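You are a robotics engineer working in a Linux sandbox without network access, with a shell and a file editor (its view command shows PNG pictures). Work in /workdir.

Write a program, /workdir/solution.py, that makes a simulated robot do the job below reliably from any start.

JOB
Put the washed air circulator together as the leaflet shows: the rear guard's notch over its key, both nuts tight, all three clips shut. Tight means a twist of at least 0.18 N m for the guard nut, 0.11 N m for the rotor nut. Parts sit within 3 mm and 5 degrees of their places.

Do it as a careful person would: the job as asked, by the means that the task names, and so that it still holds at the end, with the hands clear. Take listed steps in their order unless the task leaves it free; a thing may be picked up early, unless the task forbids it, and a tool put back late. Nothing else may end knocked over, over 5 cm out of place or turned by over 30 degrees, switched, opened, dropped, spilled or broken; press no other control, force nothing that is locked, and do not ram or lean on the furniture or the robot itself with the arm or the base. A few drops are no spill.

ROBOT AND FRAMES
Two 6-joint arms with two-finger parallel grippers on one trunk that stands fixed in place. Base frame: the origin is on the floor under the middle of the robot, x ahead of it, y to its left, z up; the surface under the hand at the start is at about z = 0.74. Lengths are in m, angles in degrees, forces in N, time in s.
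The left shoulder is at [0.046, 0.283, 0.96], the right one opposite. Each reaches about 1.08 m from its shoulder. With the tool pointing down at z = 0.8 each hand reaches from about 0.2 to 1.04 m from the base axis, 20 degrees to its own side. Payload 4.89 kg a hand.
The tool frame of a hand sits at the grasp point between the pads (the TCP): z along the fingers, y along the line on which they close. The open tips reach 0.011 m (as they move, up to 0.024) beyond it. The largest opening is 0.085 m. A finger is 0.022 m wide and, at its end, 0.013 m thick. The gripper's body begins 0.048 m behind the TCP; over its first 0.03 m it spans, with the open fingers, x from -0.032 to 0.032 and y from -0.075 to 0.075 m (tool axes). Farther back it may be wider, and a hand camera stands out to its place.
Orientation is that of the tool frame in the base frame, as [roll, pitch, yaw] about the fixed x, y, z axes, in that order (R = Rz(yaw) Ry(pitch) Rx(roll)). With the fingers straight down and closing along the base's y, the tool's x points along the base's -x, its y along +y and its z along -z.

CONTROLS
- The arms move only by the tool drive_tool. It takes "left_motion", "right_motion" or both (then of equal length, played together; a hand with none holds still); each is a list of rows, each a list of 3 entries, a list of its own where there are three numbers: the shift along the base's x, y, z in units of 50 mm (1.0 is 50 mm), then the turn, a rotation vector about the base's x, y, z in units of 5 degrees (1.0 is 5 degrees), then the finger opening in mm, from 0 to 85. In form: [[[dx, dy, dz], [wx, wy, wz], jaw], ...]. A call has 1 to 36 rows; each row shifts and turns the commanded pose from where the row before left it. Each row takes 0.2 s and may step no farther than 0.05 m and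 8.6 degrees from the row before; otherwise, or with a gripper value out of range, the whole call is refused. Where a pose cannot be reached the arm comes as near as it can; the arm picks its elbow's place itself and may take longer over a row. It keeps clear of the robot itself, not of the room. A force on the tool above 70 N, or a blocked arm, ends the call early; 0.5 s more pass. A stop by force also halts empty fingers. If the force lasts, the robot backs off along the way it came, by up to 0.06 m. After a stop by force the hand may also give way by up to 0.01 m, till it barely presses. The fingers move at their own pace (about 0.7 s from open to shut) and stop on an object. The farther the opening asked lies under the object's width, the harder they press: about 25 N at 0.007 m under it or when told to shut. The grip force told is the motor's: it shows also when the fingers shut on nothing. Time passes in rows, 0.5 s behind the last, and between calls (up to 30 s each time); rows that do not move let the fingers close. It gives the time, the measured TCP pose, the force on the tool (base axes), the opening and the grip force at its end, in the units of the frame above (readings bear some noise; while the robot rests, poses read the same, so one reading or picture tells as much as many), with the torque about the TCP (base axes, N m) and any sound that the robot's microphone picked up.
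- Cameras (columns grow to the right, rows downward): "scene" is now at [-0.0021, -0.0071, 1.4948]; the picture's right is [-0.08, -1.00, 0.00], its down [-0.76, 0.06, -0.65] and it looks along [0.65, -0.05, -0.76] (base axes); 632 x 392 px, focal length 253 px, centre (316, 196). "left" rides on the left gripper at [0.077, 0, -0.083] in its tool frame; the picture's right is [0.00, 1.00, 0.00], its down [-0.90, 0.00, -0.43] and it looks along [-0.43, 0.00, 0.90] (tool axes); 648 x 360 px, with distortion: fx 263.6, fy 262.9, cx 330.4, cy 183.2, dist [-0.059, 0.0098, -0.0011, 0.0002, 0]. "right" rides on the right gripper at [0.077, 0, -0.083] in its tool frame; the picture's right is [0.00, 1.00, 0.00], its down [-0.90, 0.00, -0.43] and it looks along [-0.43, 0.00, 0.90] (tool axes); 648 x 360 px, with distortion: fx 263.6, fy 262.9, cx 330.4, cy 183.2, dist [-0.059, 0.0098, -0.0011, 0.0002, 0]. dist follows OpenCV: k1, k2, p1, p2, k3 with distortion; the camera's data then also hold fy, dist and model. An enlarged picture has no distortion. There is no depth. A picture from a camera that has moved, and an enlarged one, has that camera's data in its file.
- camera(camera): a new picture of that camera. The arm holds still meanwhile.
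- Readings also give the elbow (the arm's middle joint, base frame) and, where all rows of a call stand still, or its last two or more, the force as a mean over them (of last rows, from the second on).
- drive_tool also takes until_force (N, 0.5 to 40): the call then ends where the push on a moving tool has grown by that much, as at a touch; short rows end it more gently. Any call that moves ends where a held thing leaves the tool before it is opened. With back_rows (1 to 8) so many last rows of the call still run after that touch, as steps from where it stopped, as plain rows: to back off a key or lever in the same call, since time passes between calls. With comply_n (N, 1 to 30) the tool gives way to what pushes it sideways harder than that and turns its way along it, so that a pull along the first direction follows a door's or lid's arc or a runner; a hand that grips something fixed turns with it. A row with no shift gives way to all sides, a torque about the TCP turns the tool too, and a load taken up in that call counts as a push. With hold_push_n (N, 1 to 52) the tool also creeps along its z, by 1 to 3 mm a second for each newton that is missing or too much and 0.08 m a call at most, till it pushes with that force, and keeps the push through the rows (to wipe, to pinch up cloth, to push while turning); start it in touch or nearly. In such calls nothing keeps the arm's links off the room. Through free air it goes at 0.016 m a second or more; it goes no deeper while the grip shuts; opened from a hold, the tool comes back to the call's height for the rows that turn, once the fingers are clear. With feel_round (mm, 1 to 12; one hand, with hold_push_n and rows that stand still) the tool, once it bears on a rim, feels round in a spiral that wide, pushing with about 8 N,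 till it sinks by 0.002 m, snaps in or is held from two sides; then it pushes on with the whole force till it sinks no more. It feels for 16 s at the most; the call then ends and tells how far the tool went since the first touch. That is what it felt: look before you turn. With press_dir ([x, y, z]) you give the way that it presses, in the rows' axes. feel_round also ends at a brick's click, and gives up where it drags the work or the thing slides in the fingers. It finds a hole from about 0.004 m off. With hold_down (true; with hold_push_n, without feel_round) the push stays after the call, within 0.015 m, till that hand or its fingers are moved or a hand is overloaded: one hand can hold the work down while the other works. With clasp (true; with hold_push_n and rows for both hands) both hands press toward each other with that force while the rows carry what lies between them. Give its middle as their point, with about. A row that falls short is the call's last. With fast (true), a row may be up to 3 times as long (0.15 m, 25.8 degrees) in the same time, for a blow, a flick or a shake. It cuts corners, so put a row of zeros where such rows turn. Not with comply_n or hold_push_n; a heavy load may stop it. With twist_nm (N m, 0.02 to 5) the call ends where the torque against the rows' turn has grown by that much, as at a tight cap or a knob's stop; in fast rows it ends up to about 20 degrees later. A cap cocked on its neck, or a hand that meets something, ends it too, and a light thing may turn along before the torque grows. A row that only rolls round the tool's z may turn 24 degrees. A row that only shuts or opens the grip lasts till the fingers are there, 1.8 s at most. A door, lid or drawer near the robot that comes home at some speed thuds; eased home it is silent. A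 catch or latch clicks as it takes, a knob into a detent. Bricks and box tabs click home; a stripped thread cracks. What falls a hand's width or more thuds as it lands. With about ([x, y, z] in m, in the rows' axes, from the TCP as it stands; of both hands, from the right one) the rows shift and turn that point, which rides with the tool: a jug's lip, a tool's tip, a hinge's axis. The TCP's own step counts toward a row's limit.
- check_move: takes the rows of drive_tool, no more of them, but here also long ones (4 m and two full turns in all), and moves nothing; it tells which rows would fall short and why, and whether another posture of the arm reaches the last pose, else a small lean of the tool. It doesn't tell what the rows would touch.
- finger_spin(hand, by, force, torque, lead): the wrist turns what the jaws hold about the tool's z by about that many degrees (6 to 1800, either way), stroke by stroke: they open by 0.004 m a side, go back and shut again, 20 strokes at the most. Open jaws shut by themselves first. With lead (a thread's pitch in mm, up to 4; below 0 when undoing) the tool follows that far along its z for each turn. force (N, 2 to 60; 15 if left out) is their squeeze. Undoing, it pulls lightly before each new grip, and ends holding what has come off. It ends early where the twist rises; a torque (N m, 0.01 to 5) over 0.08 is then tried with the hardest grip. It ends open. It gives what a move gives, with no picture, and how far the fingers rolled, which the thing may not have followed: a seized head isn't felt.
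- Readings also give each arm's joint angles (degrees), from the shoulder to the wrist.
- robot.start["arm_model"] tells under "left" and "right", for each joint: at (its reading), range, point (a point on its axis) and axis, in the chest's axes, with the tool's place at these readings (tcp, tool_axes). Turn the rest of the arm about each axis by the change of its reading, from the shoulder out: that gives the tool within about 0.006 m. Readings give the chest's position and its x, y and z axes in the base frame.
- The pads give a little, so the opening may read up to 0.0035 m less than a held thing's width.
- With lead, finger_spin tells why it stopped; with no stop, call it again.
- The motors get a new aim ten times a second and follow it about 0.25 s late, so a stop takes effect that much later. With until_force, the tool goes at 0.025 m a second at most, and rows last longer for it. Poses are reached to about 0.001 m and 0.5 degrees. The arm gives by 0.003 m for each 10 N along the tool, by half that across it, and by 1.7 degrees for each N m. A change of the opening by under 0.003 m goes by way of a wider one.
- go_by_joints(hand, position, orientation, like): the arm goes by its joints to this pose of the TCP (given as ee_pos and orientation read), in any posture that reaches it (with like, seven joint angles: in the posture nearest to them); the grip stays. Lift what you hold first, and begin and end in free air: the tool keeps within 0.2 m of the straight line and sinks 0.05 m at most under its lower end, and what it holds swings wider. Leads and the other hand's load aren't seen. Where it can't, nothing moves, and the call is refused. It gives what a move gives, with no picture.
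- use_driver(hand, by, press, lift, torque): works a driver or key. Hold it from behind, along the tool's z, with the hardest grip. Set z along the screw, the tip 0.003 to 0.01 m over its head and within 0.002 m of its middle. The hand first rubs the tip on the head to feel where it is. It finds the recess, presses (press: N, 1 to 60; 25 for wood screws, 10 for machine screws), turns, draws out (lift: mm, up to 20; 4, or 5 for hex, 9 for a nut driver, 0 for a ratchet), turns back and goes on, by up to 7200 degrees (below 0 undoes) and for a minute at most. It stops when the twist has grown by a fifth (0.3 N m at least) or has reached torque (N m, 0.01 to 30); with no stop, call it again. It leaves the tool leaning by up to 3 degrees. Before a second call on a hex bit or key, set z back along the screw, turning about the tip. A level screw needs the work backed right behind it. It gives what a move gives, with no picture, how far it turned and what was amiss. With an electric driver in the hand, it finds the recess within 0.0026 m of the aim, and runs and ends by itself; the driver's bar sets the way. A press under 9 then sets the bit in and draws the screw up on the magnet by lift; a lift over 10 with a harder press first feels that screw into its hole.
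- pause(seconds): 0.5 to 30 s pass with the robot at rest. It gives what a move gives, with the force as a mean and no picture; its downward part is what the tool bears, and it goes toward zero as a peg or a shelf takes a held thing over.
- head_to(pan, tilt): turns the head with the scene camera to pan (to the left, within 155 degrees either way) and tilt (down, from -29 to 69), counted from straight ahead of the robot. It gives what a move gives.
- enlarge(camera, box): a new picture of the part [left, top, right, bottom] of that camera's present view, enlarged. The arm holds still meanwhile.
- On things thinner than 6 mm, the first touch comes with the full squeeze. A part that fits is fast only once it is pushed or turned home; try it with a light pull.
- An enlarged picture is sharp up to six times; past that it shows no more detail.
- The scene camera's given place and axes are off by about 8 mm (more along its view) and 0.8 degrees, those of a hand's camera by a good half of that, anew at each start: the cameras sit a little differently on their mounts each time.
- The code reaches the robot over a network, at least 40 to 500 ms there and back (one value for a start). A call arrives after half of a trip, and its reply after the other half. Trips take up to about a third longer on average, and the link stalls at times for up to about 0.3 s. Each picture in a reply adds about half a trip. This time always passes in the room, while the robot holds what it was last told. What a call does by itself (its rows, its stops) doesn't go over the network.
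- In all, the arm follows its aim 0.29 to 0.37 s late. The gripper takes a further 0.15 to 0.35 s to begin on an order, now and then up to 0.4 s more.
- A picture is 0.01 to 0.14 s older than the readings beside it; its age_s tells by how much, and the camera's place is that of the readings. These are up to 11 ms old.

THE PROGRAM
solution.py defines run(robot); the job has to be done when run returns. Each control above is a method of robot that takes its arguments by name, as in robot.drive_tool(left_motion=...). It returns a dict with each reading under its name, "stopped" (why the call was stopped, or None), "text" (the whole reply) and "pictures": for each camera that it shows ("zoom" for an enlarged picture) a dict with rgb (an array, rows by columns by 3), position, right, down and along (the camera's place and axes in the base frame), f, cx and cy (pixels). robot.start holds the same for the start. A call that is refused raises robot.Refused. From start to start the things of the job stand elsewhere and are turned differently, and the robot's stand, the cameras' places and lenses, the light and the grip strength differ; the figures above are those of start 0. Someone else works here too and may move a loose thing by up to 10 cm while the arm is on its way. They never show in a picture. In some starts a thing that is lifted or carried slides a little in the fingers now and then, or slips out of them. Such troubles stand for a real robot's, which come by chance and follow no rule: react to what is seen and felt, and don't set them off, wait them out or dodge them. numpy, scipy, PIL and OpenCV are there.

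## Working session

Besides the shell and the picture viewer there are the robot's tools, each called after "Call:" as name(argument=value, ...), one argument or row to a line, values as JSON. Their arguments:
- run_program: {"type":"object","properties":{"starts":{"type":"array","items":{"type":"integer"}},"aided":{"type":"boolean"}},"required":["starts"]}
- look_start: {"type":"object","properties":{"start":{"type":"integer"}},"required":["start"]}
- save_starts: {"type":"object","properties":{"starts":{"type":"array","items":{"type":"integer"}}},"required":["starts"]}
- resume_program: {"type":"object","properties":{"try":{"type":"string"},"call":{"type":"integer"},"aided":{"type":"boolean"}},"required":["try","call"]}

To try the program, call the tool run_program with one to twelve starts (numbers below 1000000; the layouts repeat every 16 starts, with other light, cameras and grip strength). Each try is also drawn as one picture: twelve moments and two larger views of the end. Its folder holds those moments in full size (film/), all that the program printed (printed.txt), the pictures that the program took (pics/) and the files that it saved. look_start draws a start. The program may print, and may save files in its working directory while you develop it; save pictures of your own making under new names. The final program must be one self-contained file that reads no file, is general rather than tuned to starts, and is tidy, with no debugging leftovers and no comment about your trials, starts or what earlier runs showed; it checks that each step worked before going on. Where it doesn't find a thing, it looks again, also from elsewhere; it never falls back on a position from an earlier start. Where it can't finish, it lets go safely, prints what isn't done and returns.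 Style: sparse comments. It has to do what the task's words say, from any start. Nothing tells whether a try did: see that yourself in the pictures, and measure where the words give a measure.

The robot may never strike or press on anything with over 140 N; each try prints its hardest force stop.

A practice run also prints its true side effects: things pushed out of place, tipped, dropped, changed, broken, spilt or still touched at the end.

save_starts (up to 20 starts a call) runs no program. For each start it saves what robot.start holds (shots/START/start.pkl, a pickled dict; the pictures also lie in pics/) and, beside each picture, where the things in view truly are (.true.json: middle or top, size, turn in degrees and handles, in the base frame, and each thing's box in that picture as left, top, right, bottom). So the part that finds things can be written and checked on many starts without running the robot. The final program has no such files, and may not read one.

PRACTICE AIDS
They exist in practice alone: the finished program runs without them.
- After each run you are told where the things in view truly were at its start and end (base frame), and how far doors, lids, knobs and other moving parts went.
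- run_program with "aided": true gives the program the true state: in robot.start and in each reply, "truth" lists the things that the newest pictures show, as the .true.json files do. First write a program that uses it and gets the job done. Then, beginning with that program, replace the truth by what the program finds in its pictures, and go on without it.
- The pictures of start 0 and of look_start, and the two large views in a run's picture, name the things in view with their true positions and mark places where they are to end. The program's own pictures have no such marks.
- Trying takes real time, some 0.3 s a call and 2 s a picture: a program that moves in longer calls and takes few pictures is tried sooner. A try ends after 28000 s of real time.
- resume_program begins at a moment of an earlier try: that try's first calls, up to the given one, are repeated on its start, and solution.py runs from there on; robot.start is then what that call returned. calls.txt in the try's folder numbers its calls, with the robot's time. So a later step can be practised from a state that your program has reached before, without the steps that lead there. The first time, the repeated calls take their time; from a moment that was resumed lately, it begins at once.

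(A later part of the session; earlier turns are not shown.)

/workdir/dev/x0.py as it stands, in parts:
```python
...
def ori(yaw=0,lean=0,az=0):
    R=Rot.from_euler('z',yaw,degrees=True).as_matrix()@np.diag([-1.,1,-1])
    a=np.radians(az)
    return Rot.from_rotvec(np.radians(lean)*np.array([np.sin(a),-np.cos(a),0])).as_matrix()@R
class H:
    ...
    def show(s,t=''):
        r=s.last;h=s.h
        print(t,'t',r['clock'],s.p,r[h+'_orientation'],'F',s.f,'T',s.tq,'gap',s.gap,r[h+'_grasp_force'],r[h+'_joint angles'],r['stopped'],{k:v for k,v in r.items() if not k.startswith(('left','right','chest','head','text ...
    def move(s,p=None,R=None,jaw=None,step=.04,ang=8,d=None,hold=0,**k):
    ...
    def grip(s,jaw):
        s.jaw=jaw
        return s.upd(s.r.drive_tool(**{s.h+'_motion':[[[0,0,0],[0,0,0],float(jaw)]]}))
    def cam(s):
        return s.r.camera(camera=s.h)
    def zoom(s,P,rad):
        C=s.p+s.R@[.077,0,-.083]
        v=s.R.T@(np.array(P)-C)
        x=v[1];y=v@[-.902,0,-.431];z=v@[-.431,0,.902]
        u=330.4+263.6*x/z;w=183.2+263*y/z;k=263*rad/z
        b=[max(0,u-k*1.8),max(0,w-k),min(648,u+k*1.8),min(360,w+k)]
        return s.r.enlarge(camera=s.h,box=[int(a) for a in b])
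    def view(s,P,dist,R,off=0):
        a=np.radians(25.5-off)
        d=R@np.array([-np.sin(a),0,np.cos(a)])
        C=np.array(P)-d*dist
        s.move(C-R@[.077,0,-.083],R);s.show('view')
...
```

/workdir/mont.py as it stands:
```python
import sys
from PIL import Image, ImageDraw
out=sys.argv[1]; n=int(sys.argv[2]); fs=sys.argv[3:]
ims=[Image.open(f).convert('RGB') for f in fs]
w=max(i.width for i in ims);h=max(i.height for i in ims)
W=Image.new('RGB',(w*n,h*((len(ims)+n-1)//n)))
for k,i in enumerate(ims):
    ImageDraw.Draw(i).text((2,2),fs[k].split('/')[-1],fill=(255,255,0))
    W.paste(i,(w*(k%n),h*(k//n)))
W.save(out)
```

View /workdir/pics/m.png

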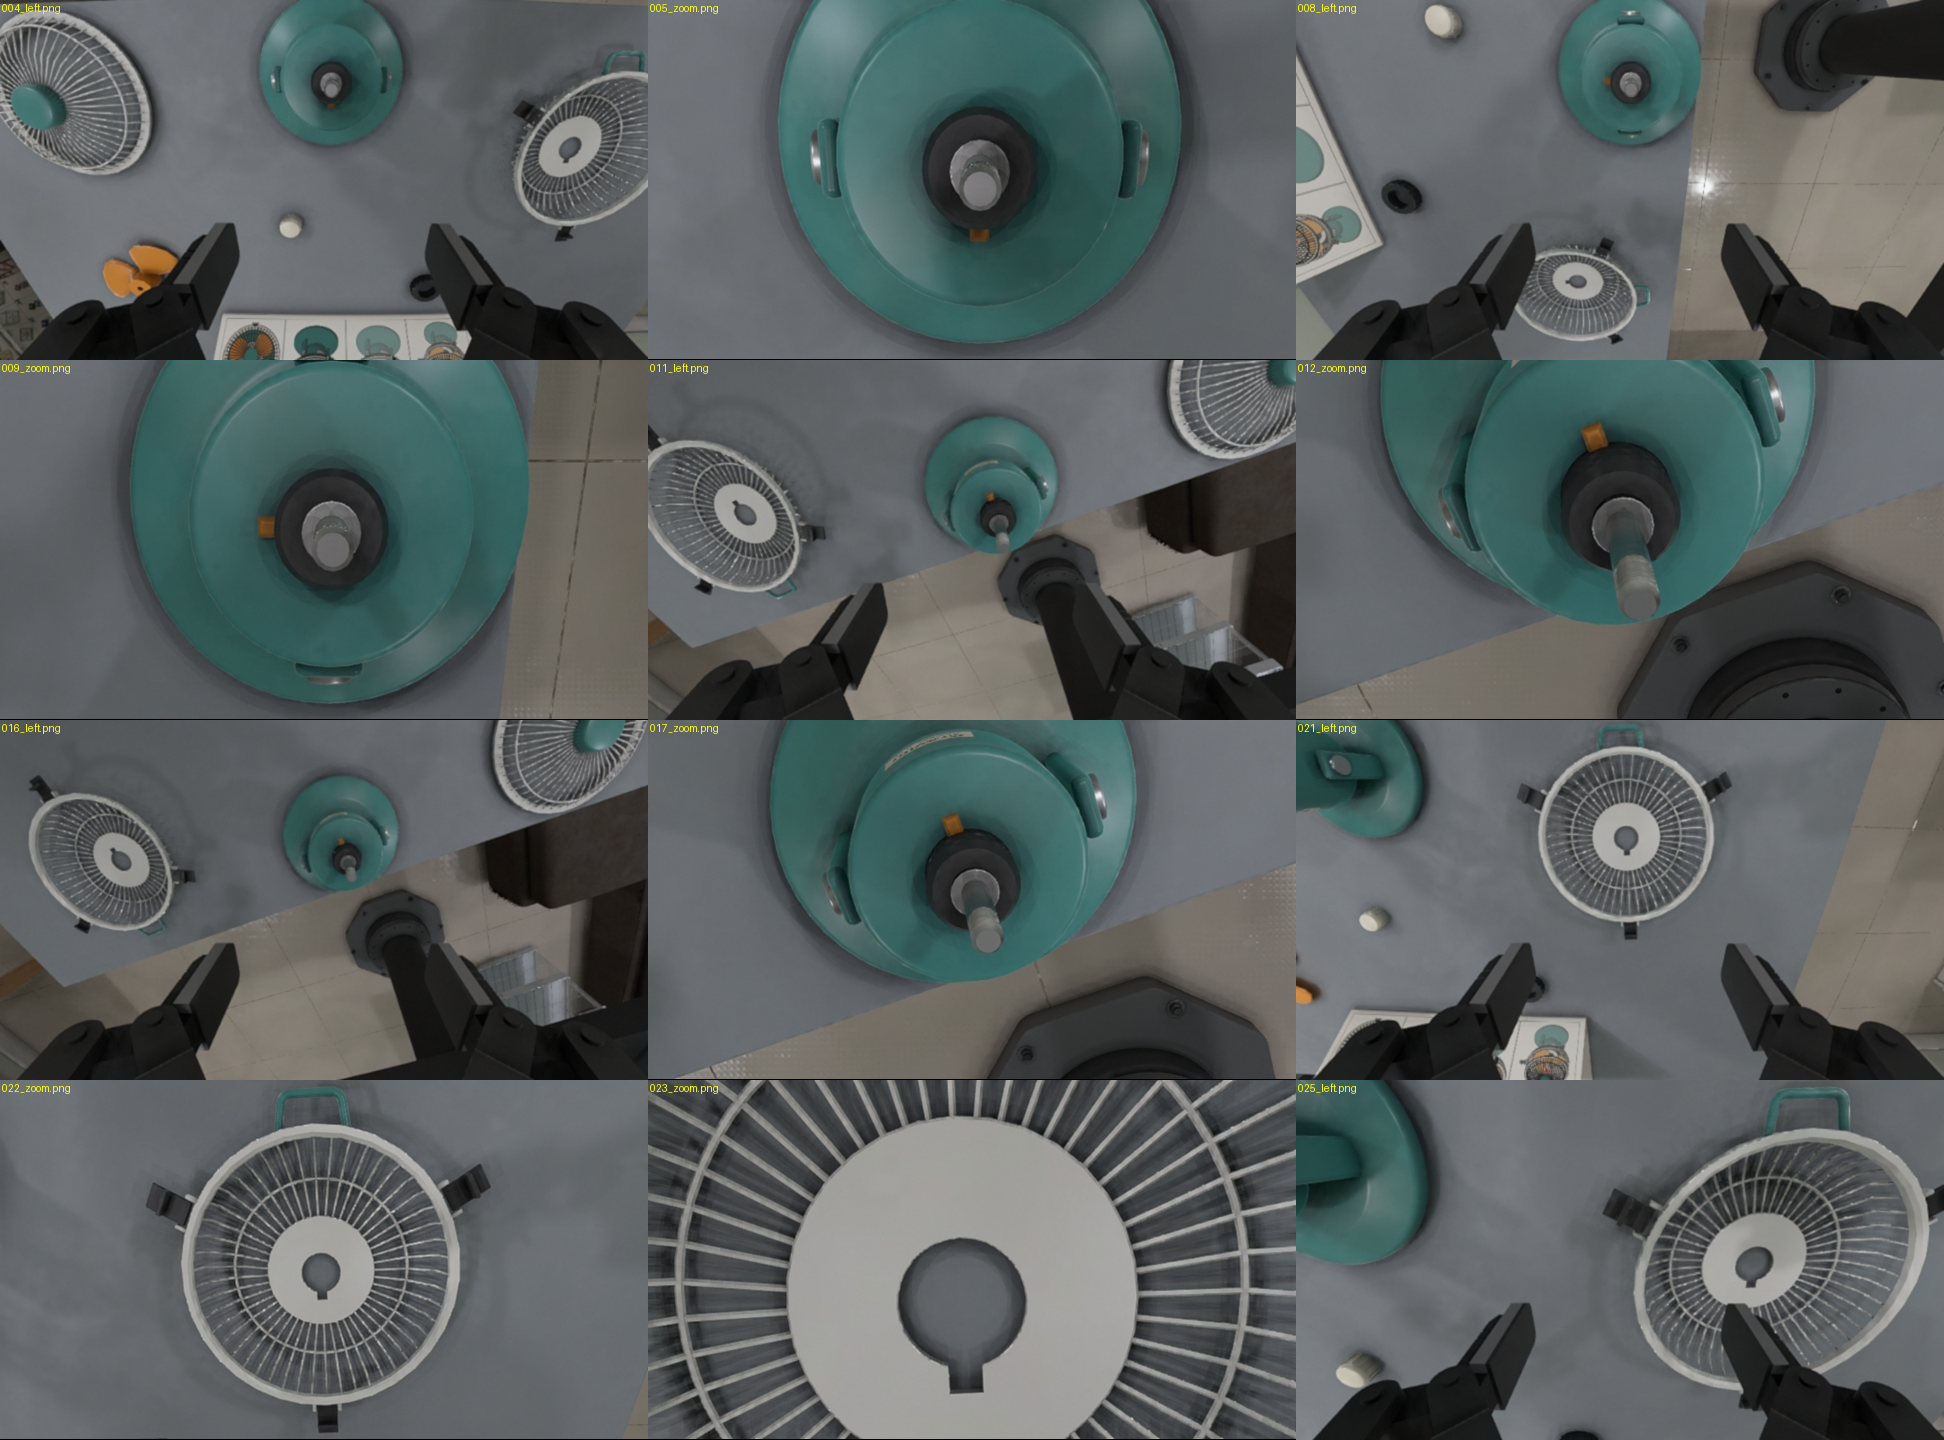

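View /workdir/pics/m2.png

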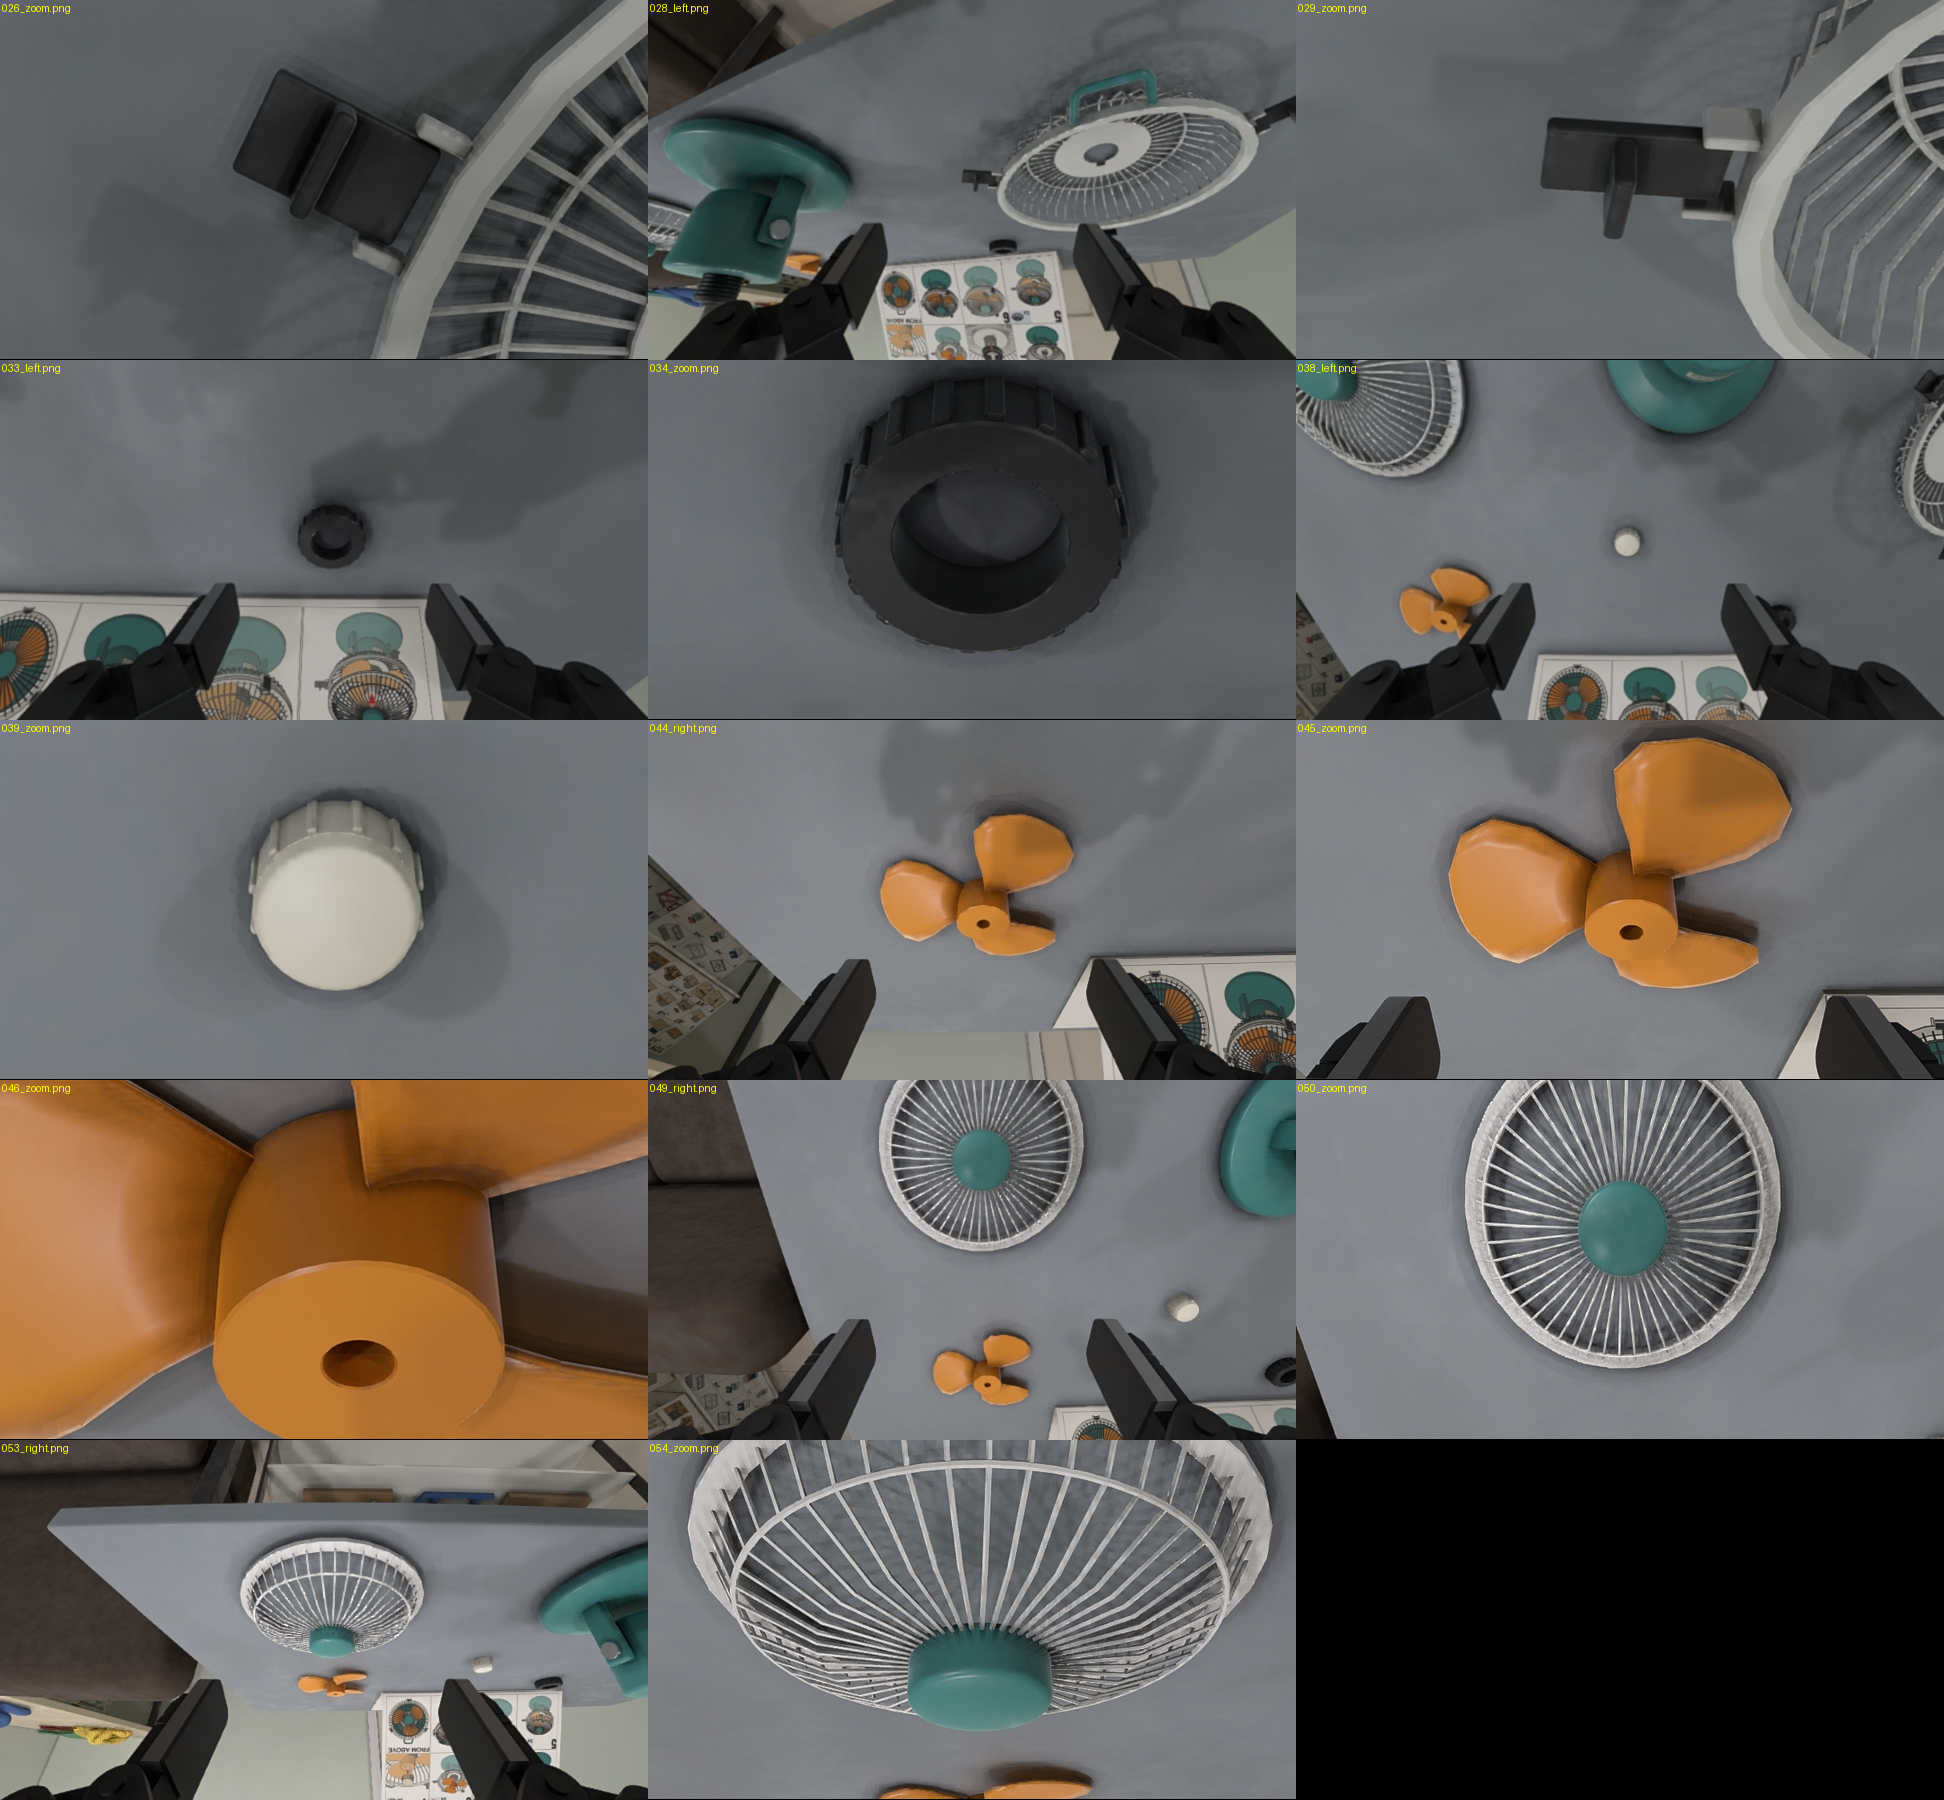

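```bash
cd /workdir; cat > dev/vt.py <<'E'
import numpy as np, json, cv2, glob
from PIL import Image
from scipy.spatial.transform import Rotation as Rot
from scipy.optimize import least_squares
from scipy import ndimage as ndi
def load(f):
    f=f.replace('.png','')
    d=json.load(open(f+'.json'));d['rgb']=np.array(Image.open(f+'.png').convert('RGB'));return d
def pose(d,c):
    R=np.array([d['right'],d['down'],d['along']],float).T
    u,_,v=np.linalg.svd(R);R=u@v
    return np.array(d['position'])+R@c[:3],R@Rot.from_rotvec(c[3:6]).as_matrix()
def proj(d,P,c=np.zeros(6)):
    p,R=pose(d,c);q=(np.atleast_2d(P)-p)@R
    x=q[:,0]/q[:,2];y=q[:,1]/q[:,2]
    if 'dist' in d:
        k1,k2,p1,p2,k3=d['dist'];r=x*x+y*y;s=1+k1*r+k2*r*r+k3*r**3
        x,y=x*s+2*p1*x*y+p2*(r+2*x*x),y*s+p1*(r+2*y*y)+2*p2*x*y
    return np.c_[d['cx']+d['f']*x,d['cy']+d.get('fy',d['f'])*y]
def circ(c,r,n=72):
    a=np.arange(n)*2*np.pi/n
    return np.array(c)+r*np.c_[np.cos(a),np.sin(a),0*a]
def rect(d,c,cen,half,res=.0002):
    g=np.arange(-half,half,res);X,Y=np.meshgrid(g,-g)
    P=np.c_[X.ravel()+cen[0],Y.ravel()+cen[1],np.full(X.size,cen[2])]
    uv=proj(d,P,c).reshape(*X.shape,2).astype(np.float32)
    return cv2.remap(d['rgb'],uv[...,0],uv[...,1],cv2.INTER_CUBIC)
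E
cat runs/004_start3/pics/004_left.json; echo; cat runs/004_start3/pics/005_zoom.json; echo; cat runs/004_start3/pics/008_left.json
cat > dev/ba.py <<'E'
import sys;sys.path.insert(0,'dev')
from vt import *
fs=sorted(glob.glob(sys.argv[1]+'/pics/*_%s.png'%sys.argv[2]))
D=[load(f) for f in fs]
sift=cv2.SIFT_create(contrastThreshold=0.02)
K=[]
for d in D:
    g=cv2.cvtColor(d['rgb'],cv2.COLOR_RGB2GRAY)
    m=np.full(g.shape,255,np.uint8);m[215:,:250]=0;m[215:,415:]=0
    k,e=sift.detectAndCompute(g,m)
    uv=np.array([a.pt for a in k])
    M=np.array([[d['f'],0,d['cx']],[0,d['fy'],d['cy']],[0,0,1]])
    K.append((np.c_[cv2.undistortPoints(uv[:,None],M,np.array(d['dist']))[:,0],np.ones(len(uv))],e))
prs=[]
for i in range(len(D)):
  for j in range(i):
    ms=[a for a,b in cv2.BFMatcher().knnMatch(K[i][1],K[j][1],2) if a.distance<.7*b.distance]
    if len(ms)>3:prs.append((i,j,K[i][0][[a.queryIdx for a in ms]],K[j][0][[a.trainIdx for a in ms]]))
def res(c):
    o=[]
    for i,j,a,b in prs:
        p,R=pose(D[i],c);q,S=pose(D[j],c)
        a=a@R.T;b=b@S.T;t=q-p
        n1=np.cross(t,a);n2=np.cross(t,b)
        o.append((n1*b).sum(1)/np.sqrt((n1**2).sum(1)+(n2**2).sum(1))*263)
    return np.r_[np.concatenate(o),c[:3]/.005*.3,c[3:]/.01*.3]
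c=np.zeros(6)
for s in (3,1,.4):c=least_squares(res,c,loss='cauchy',f_scale=s,x_scale=.005).x
r=res(c);print(c[:3]*1000,np.degrees(c[3:]),len(r),(abs(r)<.5).sum(),np.median(abs(r)))
E
python3 dev/ba.py runs/004_start3 left;python3 dev/ba.py runs/004_start3 right
```

```text
{"position": [0.6688, 0.0799, 1.0498], "right": [0.0007, 1.0, 0.0005], "down": [0.9034, -0.0008, 0.4288], "along": [0.4288, 0.0002, -0.9034], "f": 263.6, "cx": 330.4, "cy": 183.2, "fy": 262.9, "dist": [-0.059, 0.0098, -0.0011, 0.0002, 0], "model": "radial", "age_s": 0.052}
{"position": [0.6687, 0.0801, 1.05], "right": [0.0006, 1.0, -0.0002], "down": [0.9029, -0.0004, 0.4298], "along": [0.4298, -0.0005, -0.9029], "f": 734.6, "cx": 329.6, "cy": 452.1, "age_s": 0.045}
{"position": [0.687, 0.062, 1.0502], "right": [-1.0, 0.0003, -0.0055], "down": [-0.0022, 0.9033, 0.429], "along": [0.0051, 0.429, -0.9033], "f": 263.6, "cx": 330.4, "cy": 183.2, "fy": 262.9, "dist": [-0.059, 0.0098, -0.0011, 0.0002, 0], "model": "radial", "age_s": 0.037}[-0.20956628  4.17159361  0.78831924] [ 0.510842   -0.03976102 -0.22828355] 688 229 5.26426154758988
[-2.38208261e-02  9.78125644e+01 -2.27331681e+01] [-1.11197487 20.03769657 28.73030861] 116 55 0.6679227420071772
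```

```bash
cd /workdir; cat >> dev/vt.py <<'E'
def rays(d,uv,c):
    p,R=pose(d,c)
    n=(uv-[d['cx'],d['cy']])/[d['f'],d.get('fy',d['f'])]
    if 'dist' in d:n=cv2.undistortPoints(n[:,None],np.eye(3),np.array(d['dist'],float))[:,0]
    return p,np.c_[n,np.ones(len(n))]@R.T
def onz(d,uv,z,c):
    p,v=rays(d,np.atleast_2d(uv).astype(float),c);return p+v*((z-p[2])/v[:,2])[:,None]
def feat(d,k):
    I=d['rgb'].astype(np.float32)
    if k=='L':return I.mean(2)
    if k=='teal':return (I[...,1]-I[...,0])*2
    if k=='or':return I[...,0]-I[...,2]
def edges(d,c,cen,r,k,pol,w,thr=2,n=90):
    a=proj(d,circ(cen,r,n),c);b=proj(d,circ(cen,r+.0001,n),c)
    t=np.roll(a,1,0)-np.roll(a,-1,0);nn=np.c_[t[:,1],-t[:,0]];nn/=np.linalg.norm(nn,axis=1)[:,None]
    nn*=np.sign(((b-a)*nn).sum(1))[:,None]
    wp=max(2,w*d['f']/np.linalg.norm(np.array(d['position'])-cen))
    s=np.arange(-wp-2,wp+2.01,.5)
    U=a[:,None]+nn[:,None]*s[None,:,None]
    F=ndi.map_coordinates(feat(d,k),[U[...,1],U[...,0]],order=1,cval=np.nan)
    G=pol*ndi.gaussian_filter1d(F,2,axis=1,order=1)*2
    ok=~np.isnan(G).any(1);G=np.nan_to_num(G)
    j=G[:,3:-3].argmax(1)+3;i=np.arange(n)
    g0,g1,g2=G[i,j-1],G[i,j],G[i,j+1]
    ok&=(g1>thr)&(g1>=g0)&(g1>=g2)
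    o=s[j]+.25*(g0-g2)/np.minimum(g0-2*g1+g2,-1e-6)
    return (a+nn*o[:,None])[ok]
E
cat > dev/geo.py <<'E'
import sys;sys.path.insert(0,'dev')
from vt import *
R='runs/004_start3/pics/'
D={int(f.split('/')[-1][:3]):load(f) for f in glob.glob(R+'*.png')}
C={'base':(0,.748,.075,'teal',-1,[4,5,8,9,11,12,16,17]),
 'body':(0,.84,.038,'L',-1,[5,9,12,17]),
 'boss':(0,.86,.013,'teal',1,[5,9]),
 'collar':(0,.866,.0063,'L',-1,[5,9,12,17]),
 'plate':(1,.742,.037,'L',-1,[4,8,11,16,21,22,23,25,28]),
 'hole':(1,.742,.0135,'L',1,[4,8,11,16,21,22,23,25,28]),
 'rimo':(1,.778,.091,'L',-1,[11,16,21,22,25]),
 'rimi':(1,.778,.084,'L',1,[11,16,21,22,25,26,28]),
}
x=np.r_[np.zeros(6),.687,.079,.7665,.3805,[v for c in C.values() for v in c[1:3]]]
x0=x.copy()
for w in (.005,.003,.002,.0015,.001):
    O=[]
    for q,(n,c) in enumerate(C.items()):
        for i in c[5]:
            e=edges(D[i],x[:6],np.r_[x[6+2*c[0]:8+2*c[0]],x[10+2*q]],x[11+2*q],c[3],c[4],w)
            if len(e):O.append((q,c[0],i,e))
    def res(x,cat=True):
        o=[(np.linalg.norm(onz(D[i],e,x[10+2*q],x[:6])[:,:2]-x[6+2*k:8+2*k],axis=1)-x[11+2*q])*1000*(1 if 'dist' in D[i] else 2) for q,k,i,e in O]
        return np.r_[np.concatenate(o),(x-x0)*100] if cat else o
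    x=least_squares(res,x,loss='cauchy',f_scale=w*300,x_scale=.005).x
print(x[:3]*1000,np.degrees(x[3:6]),x[6:10])
for q,n in enumerate(C):print(n,x[10+2*q:12+2*q].round(4),[(i,round(np.median(abs(r)),2)) for (qq,k,i,e),r in zip(O,res(x,False)) if qq==q].__repr__().replace('np.float64',''))
np.save('dev/c3.npy',x[:6])
for q,k,i,e in O:
    for u in e:cv2.circle(D[i]['rgb'],tuple(np.round(u).astype(int)),0,(255,0,0),-1)
    for u in proj(D[i],circ(np.r_[x[6+2*k:8+2*k],x[10+2*q]],x[11+2*q],50),x[:6]):cv2.circle(D[i]['rgb'],tuple(np.round(u).astype(int)),0,(255,255,0),-1)
Image.fromarray(np.vstack([np.hstack([D[i]['rgb'] for i in r]) for r in ([5,12],[22,28])])).save('pics/m.png')
E
python3 dev/geo.py
```

```text
[-0.99807092  4.87474911  0.64307256] [ 0.53139675  0.0519002  -0.19675039] [0.68627544 0.07935554 0.76569772 0.38123382]
base [0.7559 0.0744] [(4, (0.3)), (5, (0.17)), (8, (0.15)), (9, (0.18)), (11, (0.18)), (12, (0.25)), (16, (0.18)), (17, (0.47))]
body [0.8444 0.0378] [(5, (0.15)), (9, (0.2)), (12, (0.22)), (17, (1.65))]
boss [0.8629 0.0139] [(5, (0.08)), (9, (0.11))]
collar [0.8694 0.007 ] [(5, (0.14)), (9, (0.11)), (12, (0.13)), (17, (0.2))]
plate [0.7442 0.0398] [(4, (0.17)), (8, (0.34)), (11, (0.13)), (16, (0.19)), (21, (0.25)), (22, (0.29)), (23, (0.27)), (25, (0.15)), (28, (0.29))]
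hole [0.7442 0.0145] [(4, (0.11)), (8, (0.37)), (11, (0.15)), (16, (0.14)), (21, (0.22)), (22, (0.17)), (23, (0.28)), (25, (0.14)), (28, (0.17))]
rimo [0.7821 0.0916] [(11, (0.23)), (16, (0.31)), (21, (0.22)), (22, (0.25)), (25, (0.22))]
rimi [0.7804 0.0853] [(11, (0.24)), (16, (0.38)), (21, (0.44)), (22, (0.6)), (25, (0.44)), (26, (0.36)), (28, (0.37))]Traceback (most recent call last):
  File "/workdir/dev/geo.py", line 32, in <module>
    Image.fromarray(np.vstack([np.hstack([D[i]['rgb'] for i in r]) for r in ([5,12],[22,28])])).save('pics/m.png')
                               ~~~~~~~~~^^^^^^^^^^^^^^^^^^^^^^^^^^
    return _nx.concatenate(arrs, 1, dtype=dtype, casting=casting)
           ~~~~~~~~~~~~~~~^^^^^^^^^^^^^^^^^^^^^^^^^^^^^^^^^^^^^^^
ValueError: all the input array dimensions except for the concatenation axis must match exactly, but along dimension 0, the array at index 0 has size 359 and the array at index 1 has size 360
```

View /workdir/pics/m.png

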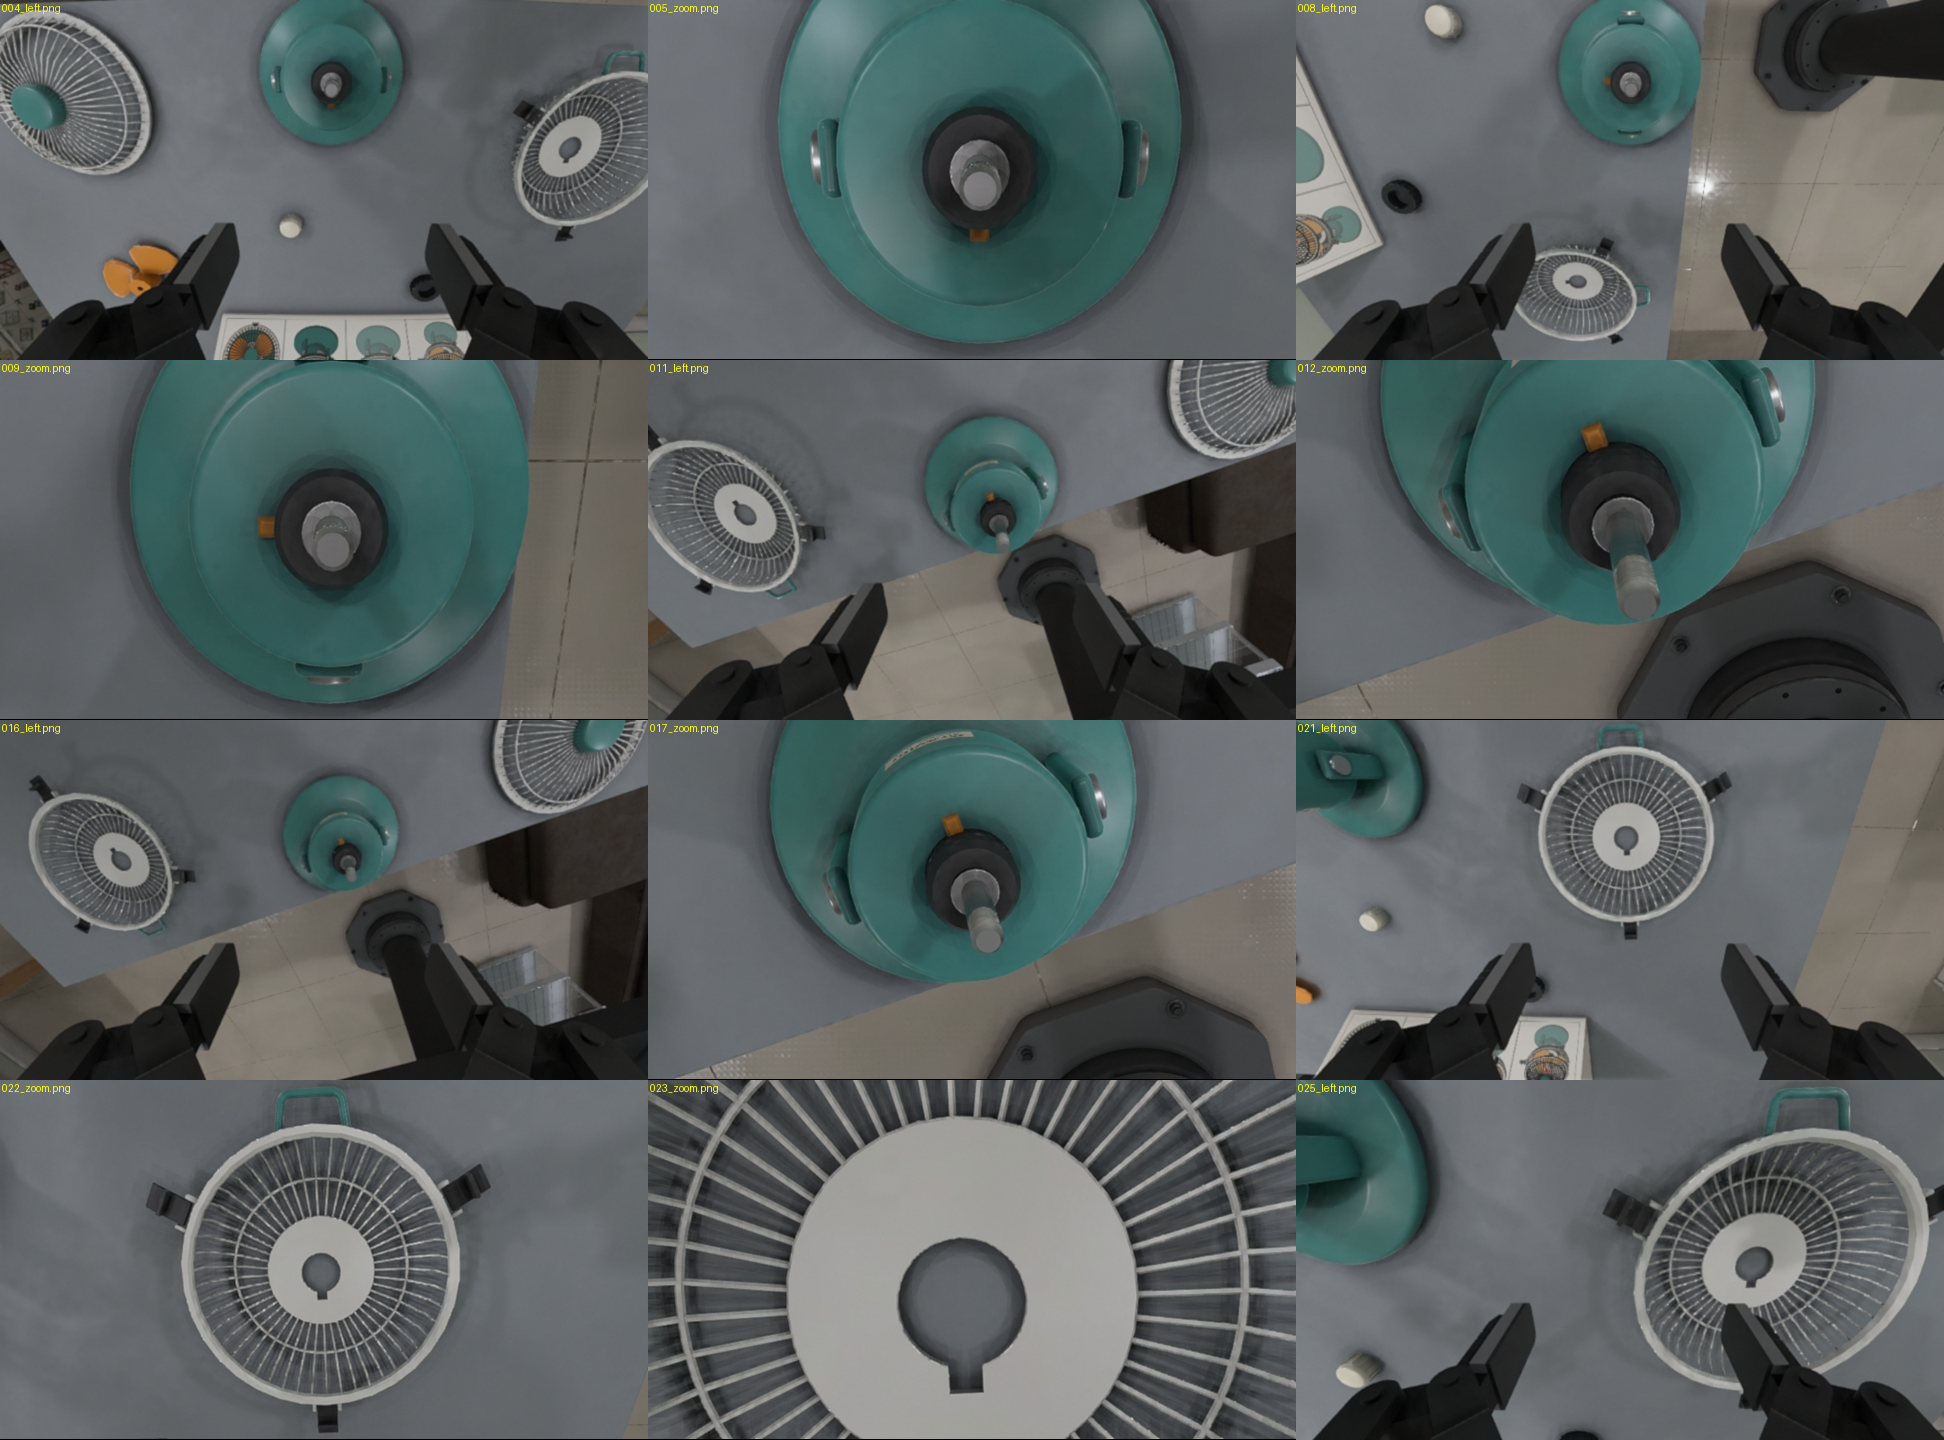

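```bash
cd /workdir; cat > dev/e2.py <<'E'
def run(robot):
    L=H(robot,'left');Rr=H(robot,'right')
    Rr.move([.5,-.3,1.0]);
    Rr.view([.711,-.22,.77],.27,ori(0,62,0),0);Rr.cam();Rr.zoom([.711,-.22,.77],.055);Rr.zoom([.711,-.29,.75],.025)
    Rr.move([.55,-.22,1.0]);Rr.move([.8,-.22,1.0],ori(0,20,0))
    n=np.array([0.981,-0.214,0.754])
    Rr.view(n,.2,ori(-70,25,-70),0);Rr.cam();Rr.zoom(n,.05)
    Rr.move(d=[0,0,.05])
    Rr.move([.975,-.214,.85],ori(0,8,0));Rr.cam();Rr.zoom(n,.075)
    Rr.move([.8,-.22,1.0],ori(0,0,0));Rr.move([.5,-.3,1.1])
    L.move([.45,.2,1.0])
    m=np.array([.687,.079,.875])
    L.view(m,.27,ori(0,64,0),0);L.cam();L.zoom(m,.04);L.zoom(m-[0,0,.08],.06)
    g=np.array([.7657,.381,.765])
    L.view(g,.32,ori(0,62,0),0);L.cam();L.zoom(g,.065);L.zoom([0.718,0.285,0.777],.02)
    L.move(d=[0,0,.15])
    L.move([.68,.22,.85],ori(0));
    L.move([.68,.22,.78],jaw=85);
    for jaw in (85,44,0):
        L.grip(jaw);L.move(d=[0,0,-.04],step=.002,until_force=3);L.show('touch');L.move(d=[0,0,.005]);L.cam()
        L.move([.68,.22,.775])
    L.move([.68,.22,.85],jaw=28)
    L.move([.7657,.381-.088,.85]);L.show()
    L.move([.7657,.381-.088,.81],step=.01);L.cam()
    L.move([.7657,.381-.088,.79],step=.004,until_force=3);L.show('down');L.cam()
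    L.grip(0);L.show('grip');L.cam()
    L.move(d=[0,0,.05],step=.01,hold=3);L.show('lift');L.cam()
    robot.enlarge(camera='scene',box=[175,135,275,225])
E
cat dev/x0.py dev/e2.py > solution.py
```

```text
(no output)
```

Call:
run_program(
  starts=[3],
  aided=true,
)

```text
start 3: the program ran to its end; ended at 66 s after 54 calls; force stops 0; side effects: deskfan rear is still touched; picture: runs/005_start3/film.png
truly, at the start (base frame, m): circulator motor middle [0.687, 0.079, 0.824], turned 90.0 degrees; rear wire guard middle [0.757, 0.38, 0.761], turned 93.0 degrees; rotor middle [0.981, -0.214, 0.754], turned 169.0 degrees; front wire guard middle [0.711, -0.22, 0.769], turned -151.0 degrees; guard nut middle [0.998, 0.23, 0.748], turned -65.0 degrees; rotor nut middle [0.878, 0.025, 0.751], turned 46.0 degrees; left guard clip middle [0.718, 0.285, 0.777], turned to -0.0 degrees (shut 90.0, open 0.0); right guard clip middle [0.707, 0.471, 0.777], turned to -0.0 degrees (shut 90.0, open 0.0)
truly, at the end (base frame, m): circulator motor middle [0.687, 0.079, 0.824], turned 90.0 degrees; rear wire guard middle [0.759, 0.372, 0.785], turned 92.0 degrees; rotor middle [0.981, -0.214, 0.754], turned 169.0 degrees; front wire guard middle [0.711, -0.22, 0.769], turned -151.0 degrees; guard nut middle [0.998, 0.23, 0.748], turned -65.0 degrees; rotor nut middle [0.878, 0.025, 0.751], turned 46.0 degrees; left guard clip middle [0.718, 0.287, 0.83], turned to -0.0 degrees (shut 90.0, open 0.0); lower guard clip middle [0.876, 0.379, 0.796], turned to -0.0 degrees (shut 90.0, open 0.0); right guard clip middle [0.713, 0.465, 0.774], turned to -0.0 degrees (shut 90.0, open 0.0); leaflet middle [1.16, 0.105, 0.873], turned -90.0 degrees
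truly, parts that move: left guard clip turns from 90 (shut) to 0 (open) degrees: -0 at the start, -0 to -0 on the way, -0 at the end; right guard clip turns from 90 (shut) to 0 (open) degrees: -0 at the start, -0 to -0 on the way, -0 at the end; brown card box right front ear turns from 90 (shut) to 0 (open) degrees: -0 at the start, -0 to -0 on the way, -0 at the end; brown card box front wall turns from 90 (shut) to 0 (open) degrees: 0 at the start, 0 to 0 on the way, 0 at the end; lower guard clip turns from 90 (shut) to 0 (open) degrees: -0 at the start, -0 to -0 on the way, -0 at the end; brown card box left front ear turns from 90 (shut) to 0 (open) degrees: -0 at the start, -0 to -0 on the way, -0 at the end
view t 3.8 [ 0.5509 -0.2194  0.8118] [-179.7, 61.8, -179.9] F [-0.1 -0.3  0.7] T [ 0.    0.02 -0.02] gap 0.0853 0.2 [13.0, 51.4, 0.0, 138.1, 250.7, 101.6, 6.2] None {}
view t 11.1 [ 0.9559 -0.1714  0.8461] [179.8, 24.8, 113.5] F [-0.1  0.   0. ] T [0.03 0.01 0.03] gap 0.0853 0.0 [13.4, 81.7, 0.0, 3.0, 89.5, 114.4, 78.8] None {}
view t 24.4 [0.5255 0.0795 0.9107] [179.7, 63.8, 179.7] F [ 0.  -0.4  0.4] T [ 0.02 -0.01  0.04] gap 0.0851 0.2 [35.4, 34.7, 0.0, 129.6, 223.1, 121.3, 17.3] None {}
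view t 27.5 [0.5554 0.3805 0.8089] [179.9, 62.2, 179.8] F [-0.1  0.6  0.3] T [ 0.   -0.01 -0.02] gap 0.0851 0.1 [-20.2, 56.3, 0.0, 146.5, 263.5, 72.1, -9.8] None {}
touch t 38.7 [0.681  0.2199 0.7509] [180.0, 0.1, -179.8] F [-0.6 -1.4 -0.3] T [0.   0.01 0.01] gap 0.0851 0.1 [6.0, 40.4, 0.0, 97.5, 138.0, 90.0, 6.2] stopped in row 18 (left hand): the force on the tool changed by as much as was asked; the commanded pose now lies on the row's line, as far along as the tool got {}
touch t 45.0 [0.6801 0.2202 0.7621] [180.0, 0.0, -179.8] F [0.5 0.1 0.5] T [-0.01 -0.02 -0.01] gap 0.0446 0.0 [6.0, 39.2, 0.0, 97.5, 136.8, 90.0, 6.2] stopped in row 10 (left hand): the force on the tool changed by as much as was asked; the commanded pose now lies on the row's line, as far along as the tool got {}
touch t 52.0 [0.6799 0.2191 0.7637] [180.0, 0.0, -179.8] F [0.  0.9 0.3] T [ 0.    0.   -0.02] gap 0.0001 18.1 [6.1, 39.0, 0.0, 97.5, 136.5, 90.0, 6.3] stopped in row 8 (left hand): the force on the tool changed by as much as was asked; the commanded pose now lies on the row's line, as far along as the tool got {}
 t 56.8 [0.7664 0.2937 0.8505] [-179.9, -0.1, -179.8] F [ 0.1  0.1 -0.2] T [-0.02  0.01  0.  ] gap 0.0278 0.0 [-0.6, 38.9, 0.0, 81.5, 120.3, 89.9, -0.5] None {}
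down t 60.8 [0.7665 0.2931 0.7891] [-180.0, 0.0, -179.8] F [-0.1  0.   0.2] T [0.   0.01 0.02] gap 0.0278 0.2 [-0.6, 43.6, 0.0, 83.7, 127.3, 90.0, -0.4] None {}
grip t 62.4 [0.7668 0.293  0.7895] [179.6, 0.1, -179.9] F [ 0.6 -0.5  1.6] T [ 0.24  0.   -0.06] gap 0.0086 24.3 [-0.4, 43.6, 0.0, 83.6, 127.2, 90.4, -0.3] None {}
lift t 65.2 [0.7669 0.293  0.8382] [-179.9, 0.0, -179.8] F [-0.2  0.2 -2. ] T [-0.04 -0.02  0.  ] gap 0.0066 23.1 [-0.6, 39.8, 0.0, 82.0, 121.8, 89.9, -0.4] None {}
```

```bash
cd /workdir; P=runs/005_start3/pics; ls $P/*.png | xargs -n1 basename | tr '\n' ' '; python3 mont.py pics/m.png 3 $(ls $P/*.png | sed -n 4,16p|grep -v right); python3 mont.py pics/m2.png 3 $(ls $P/*.png | sed -n 17,30p)
```

```text
000_left.png 000_right.png 000_scene.png 003_right.png 004_zoom.png 005_zoom.png 010_right.png 012_zoom.png 015_right.png 016_zoom.png 023_left.png 024_zoom.png 025_zoom.png 027_left.png 028_zoom.png 029_zoom.png 038_left.png 044_left.png 050_left.png 056_left.png 058_left.png 060_left.png 063_left.png 064_zoom.png 
```

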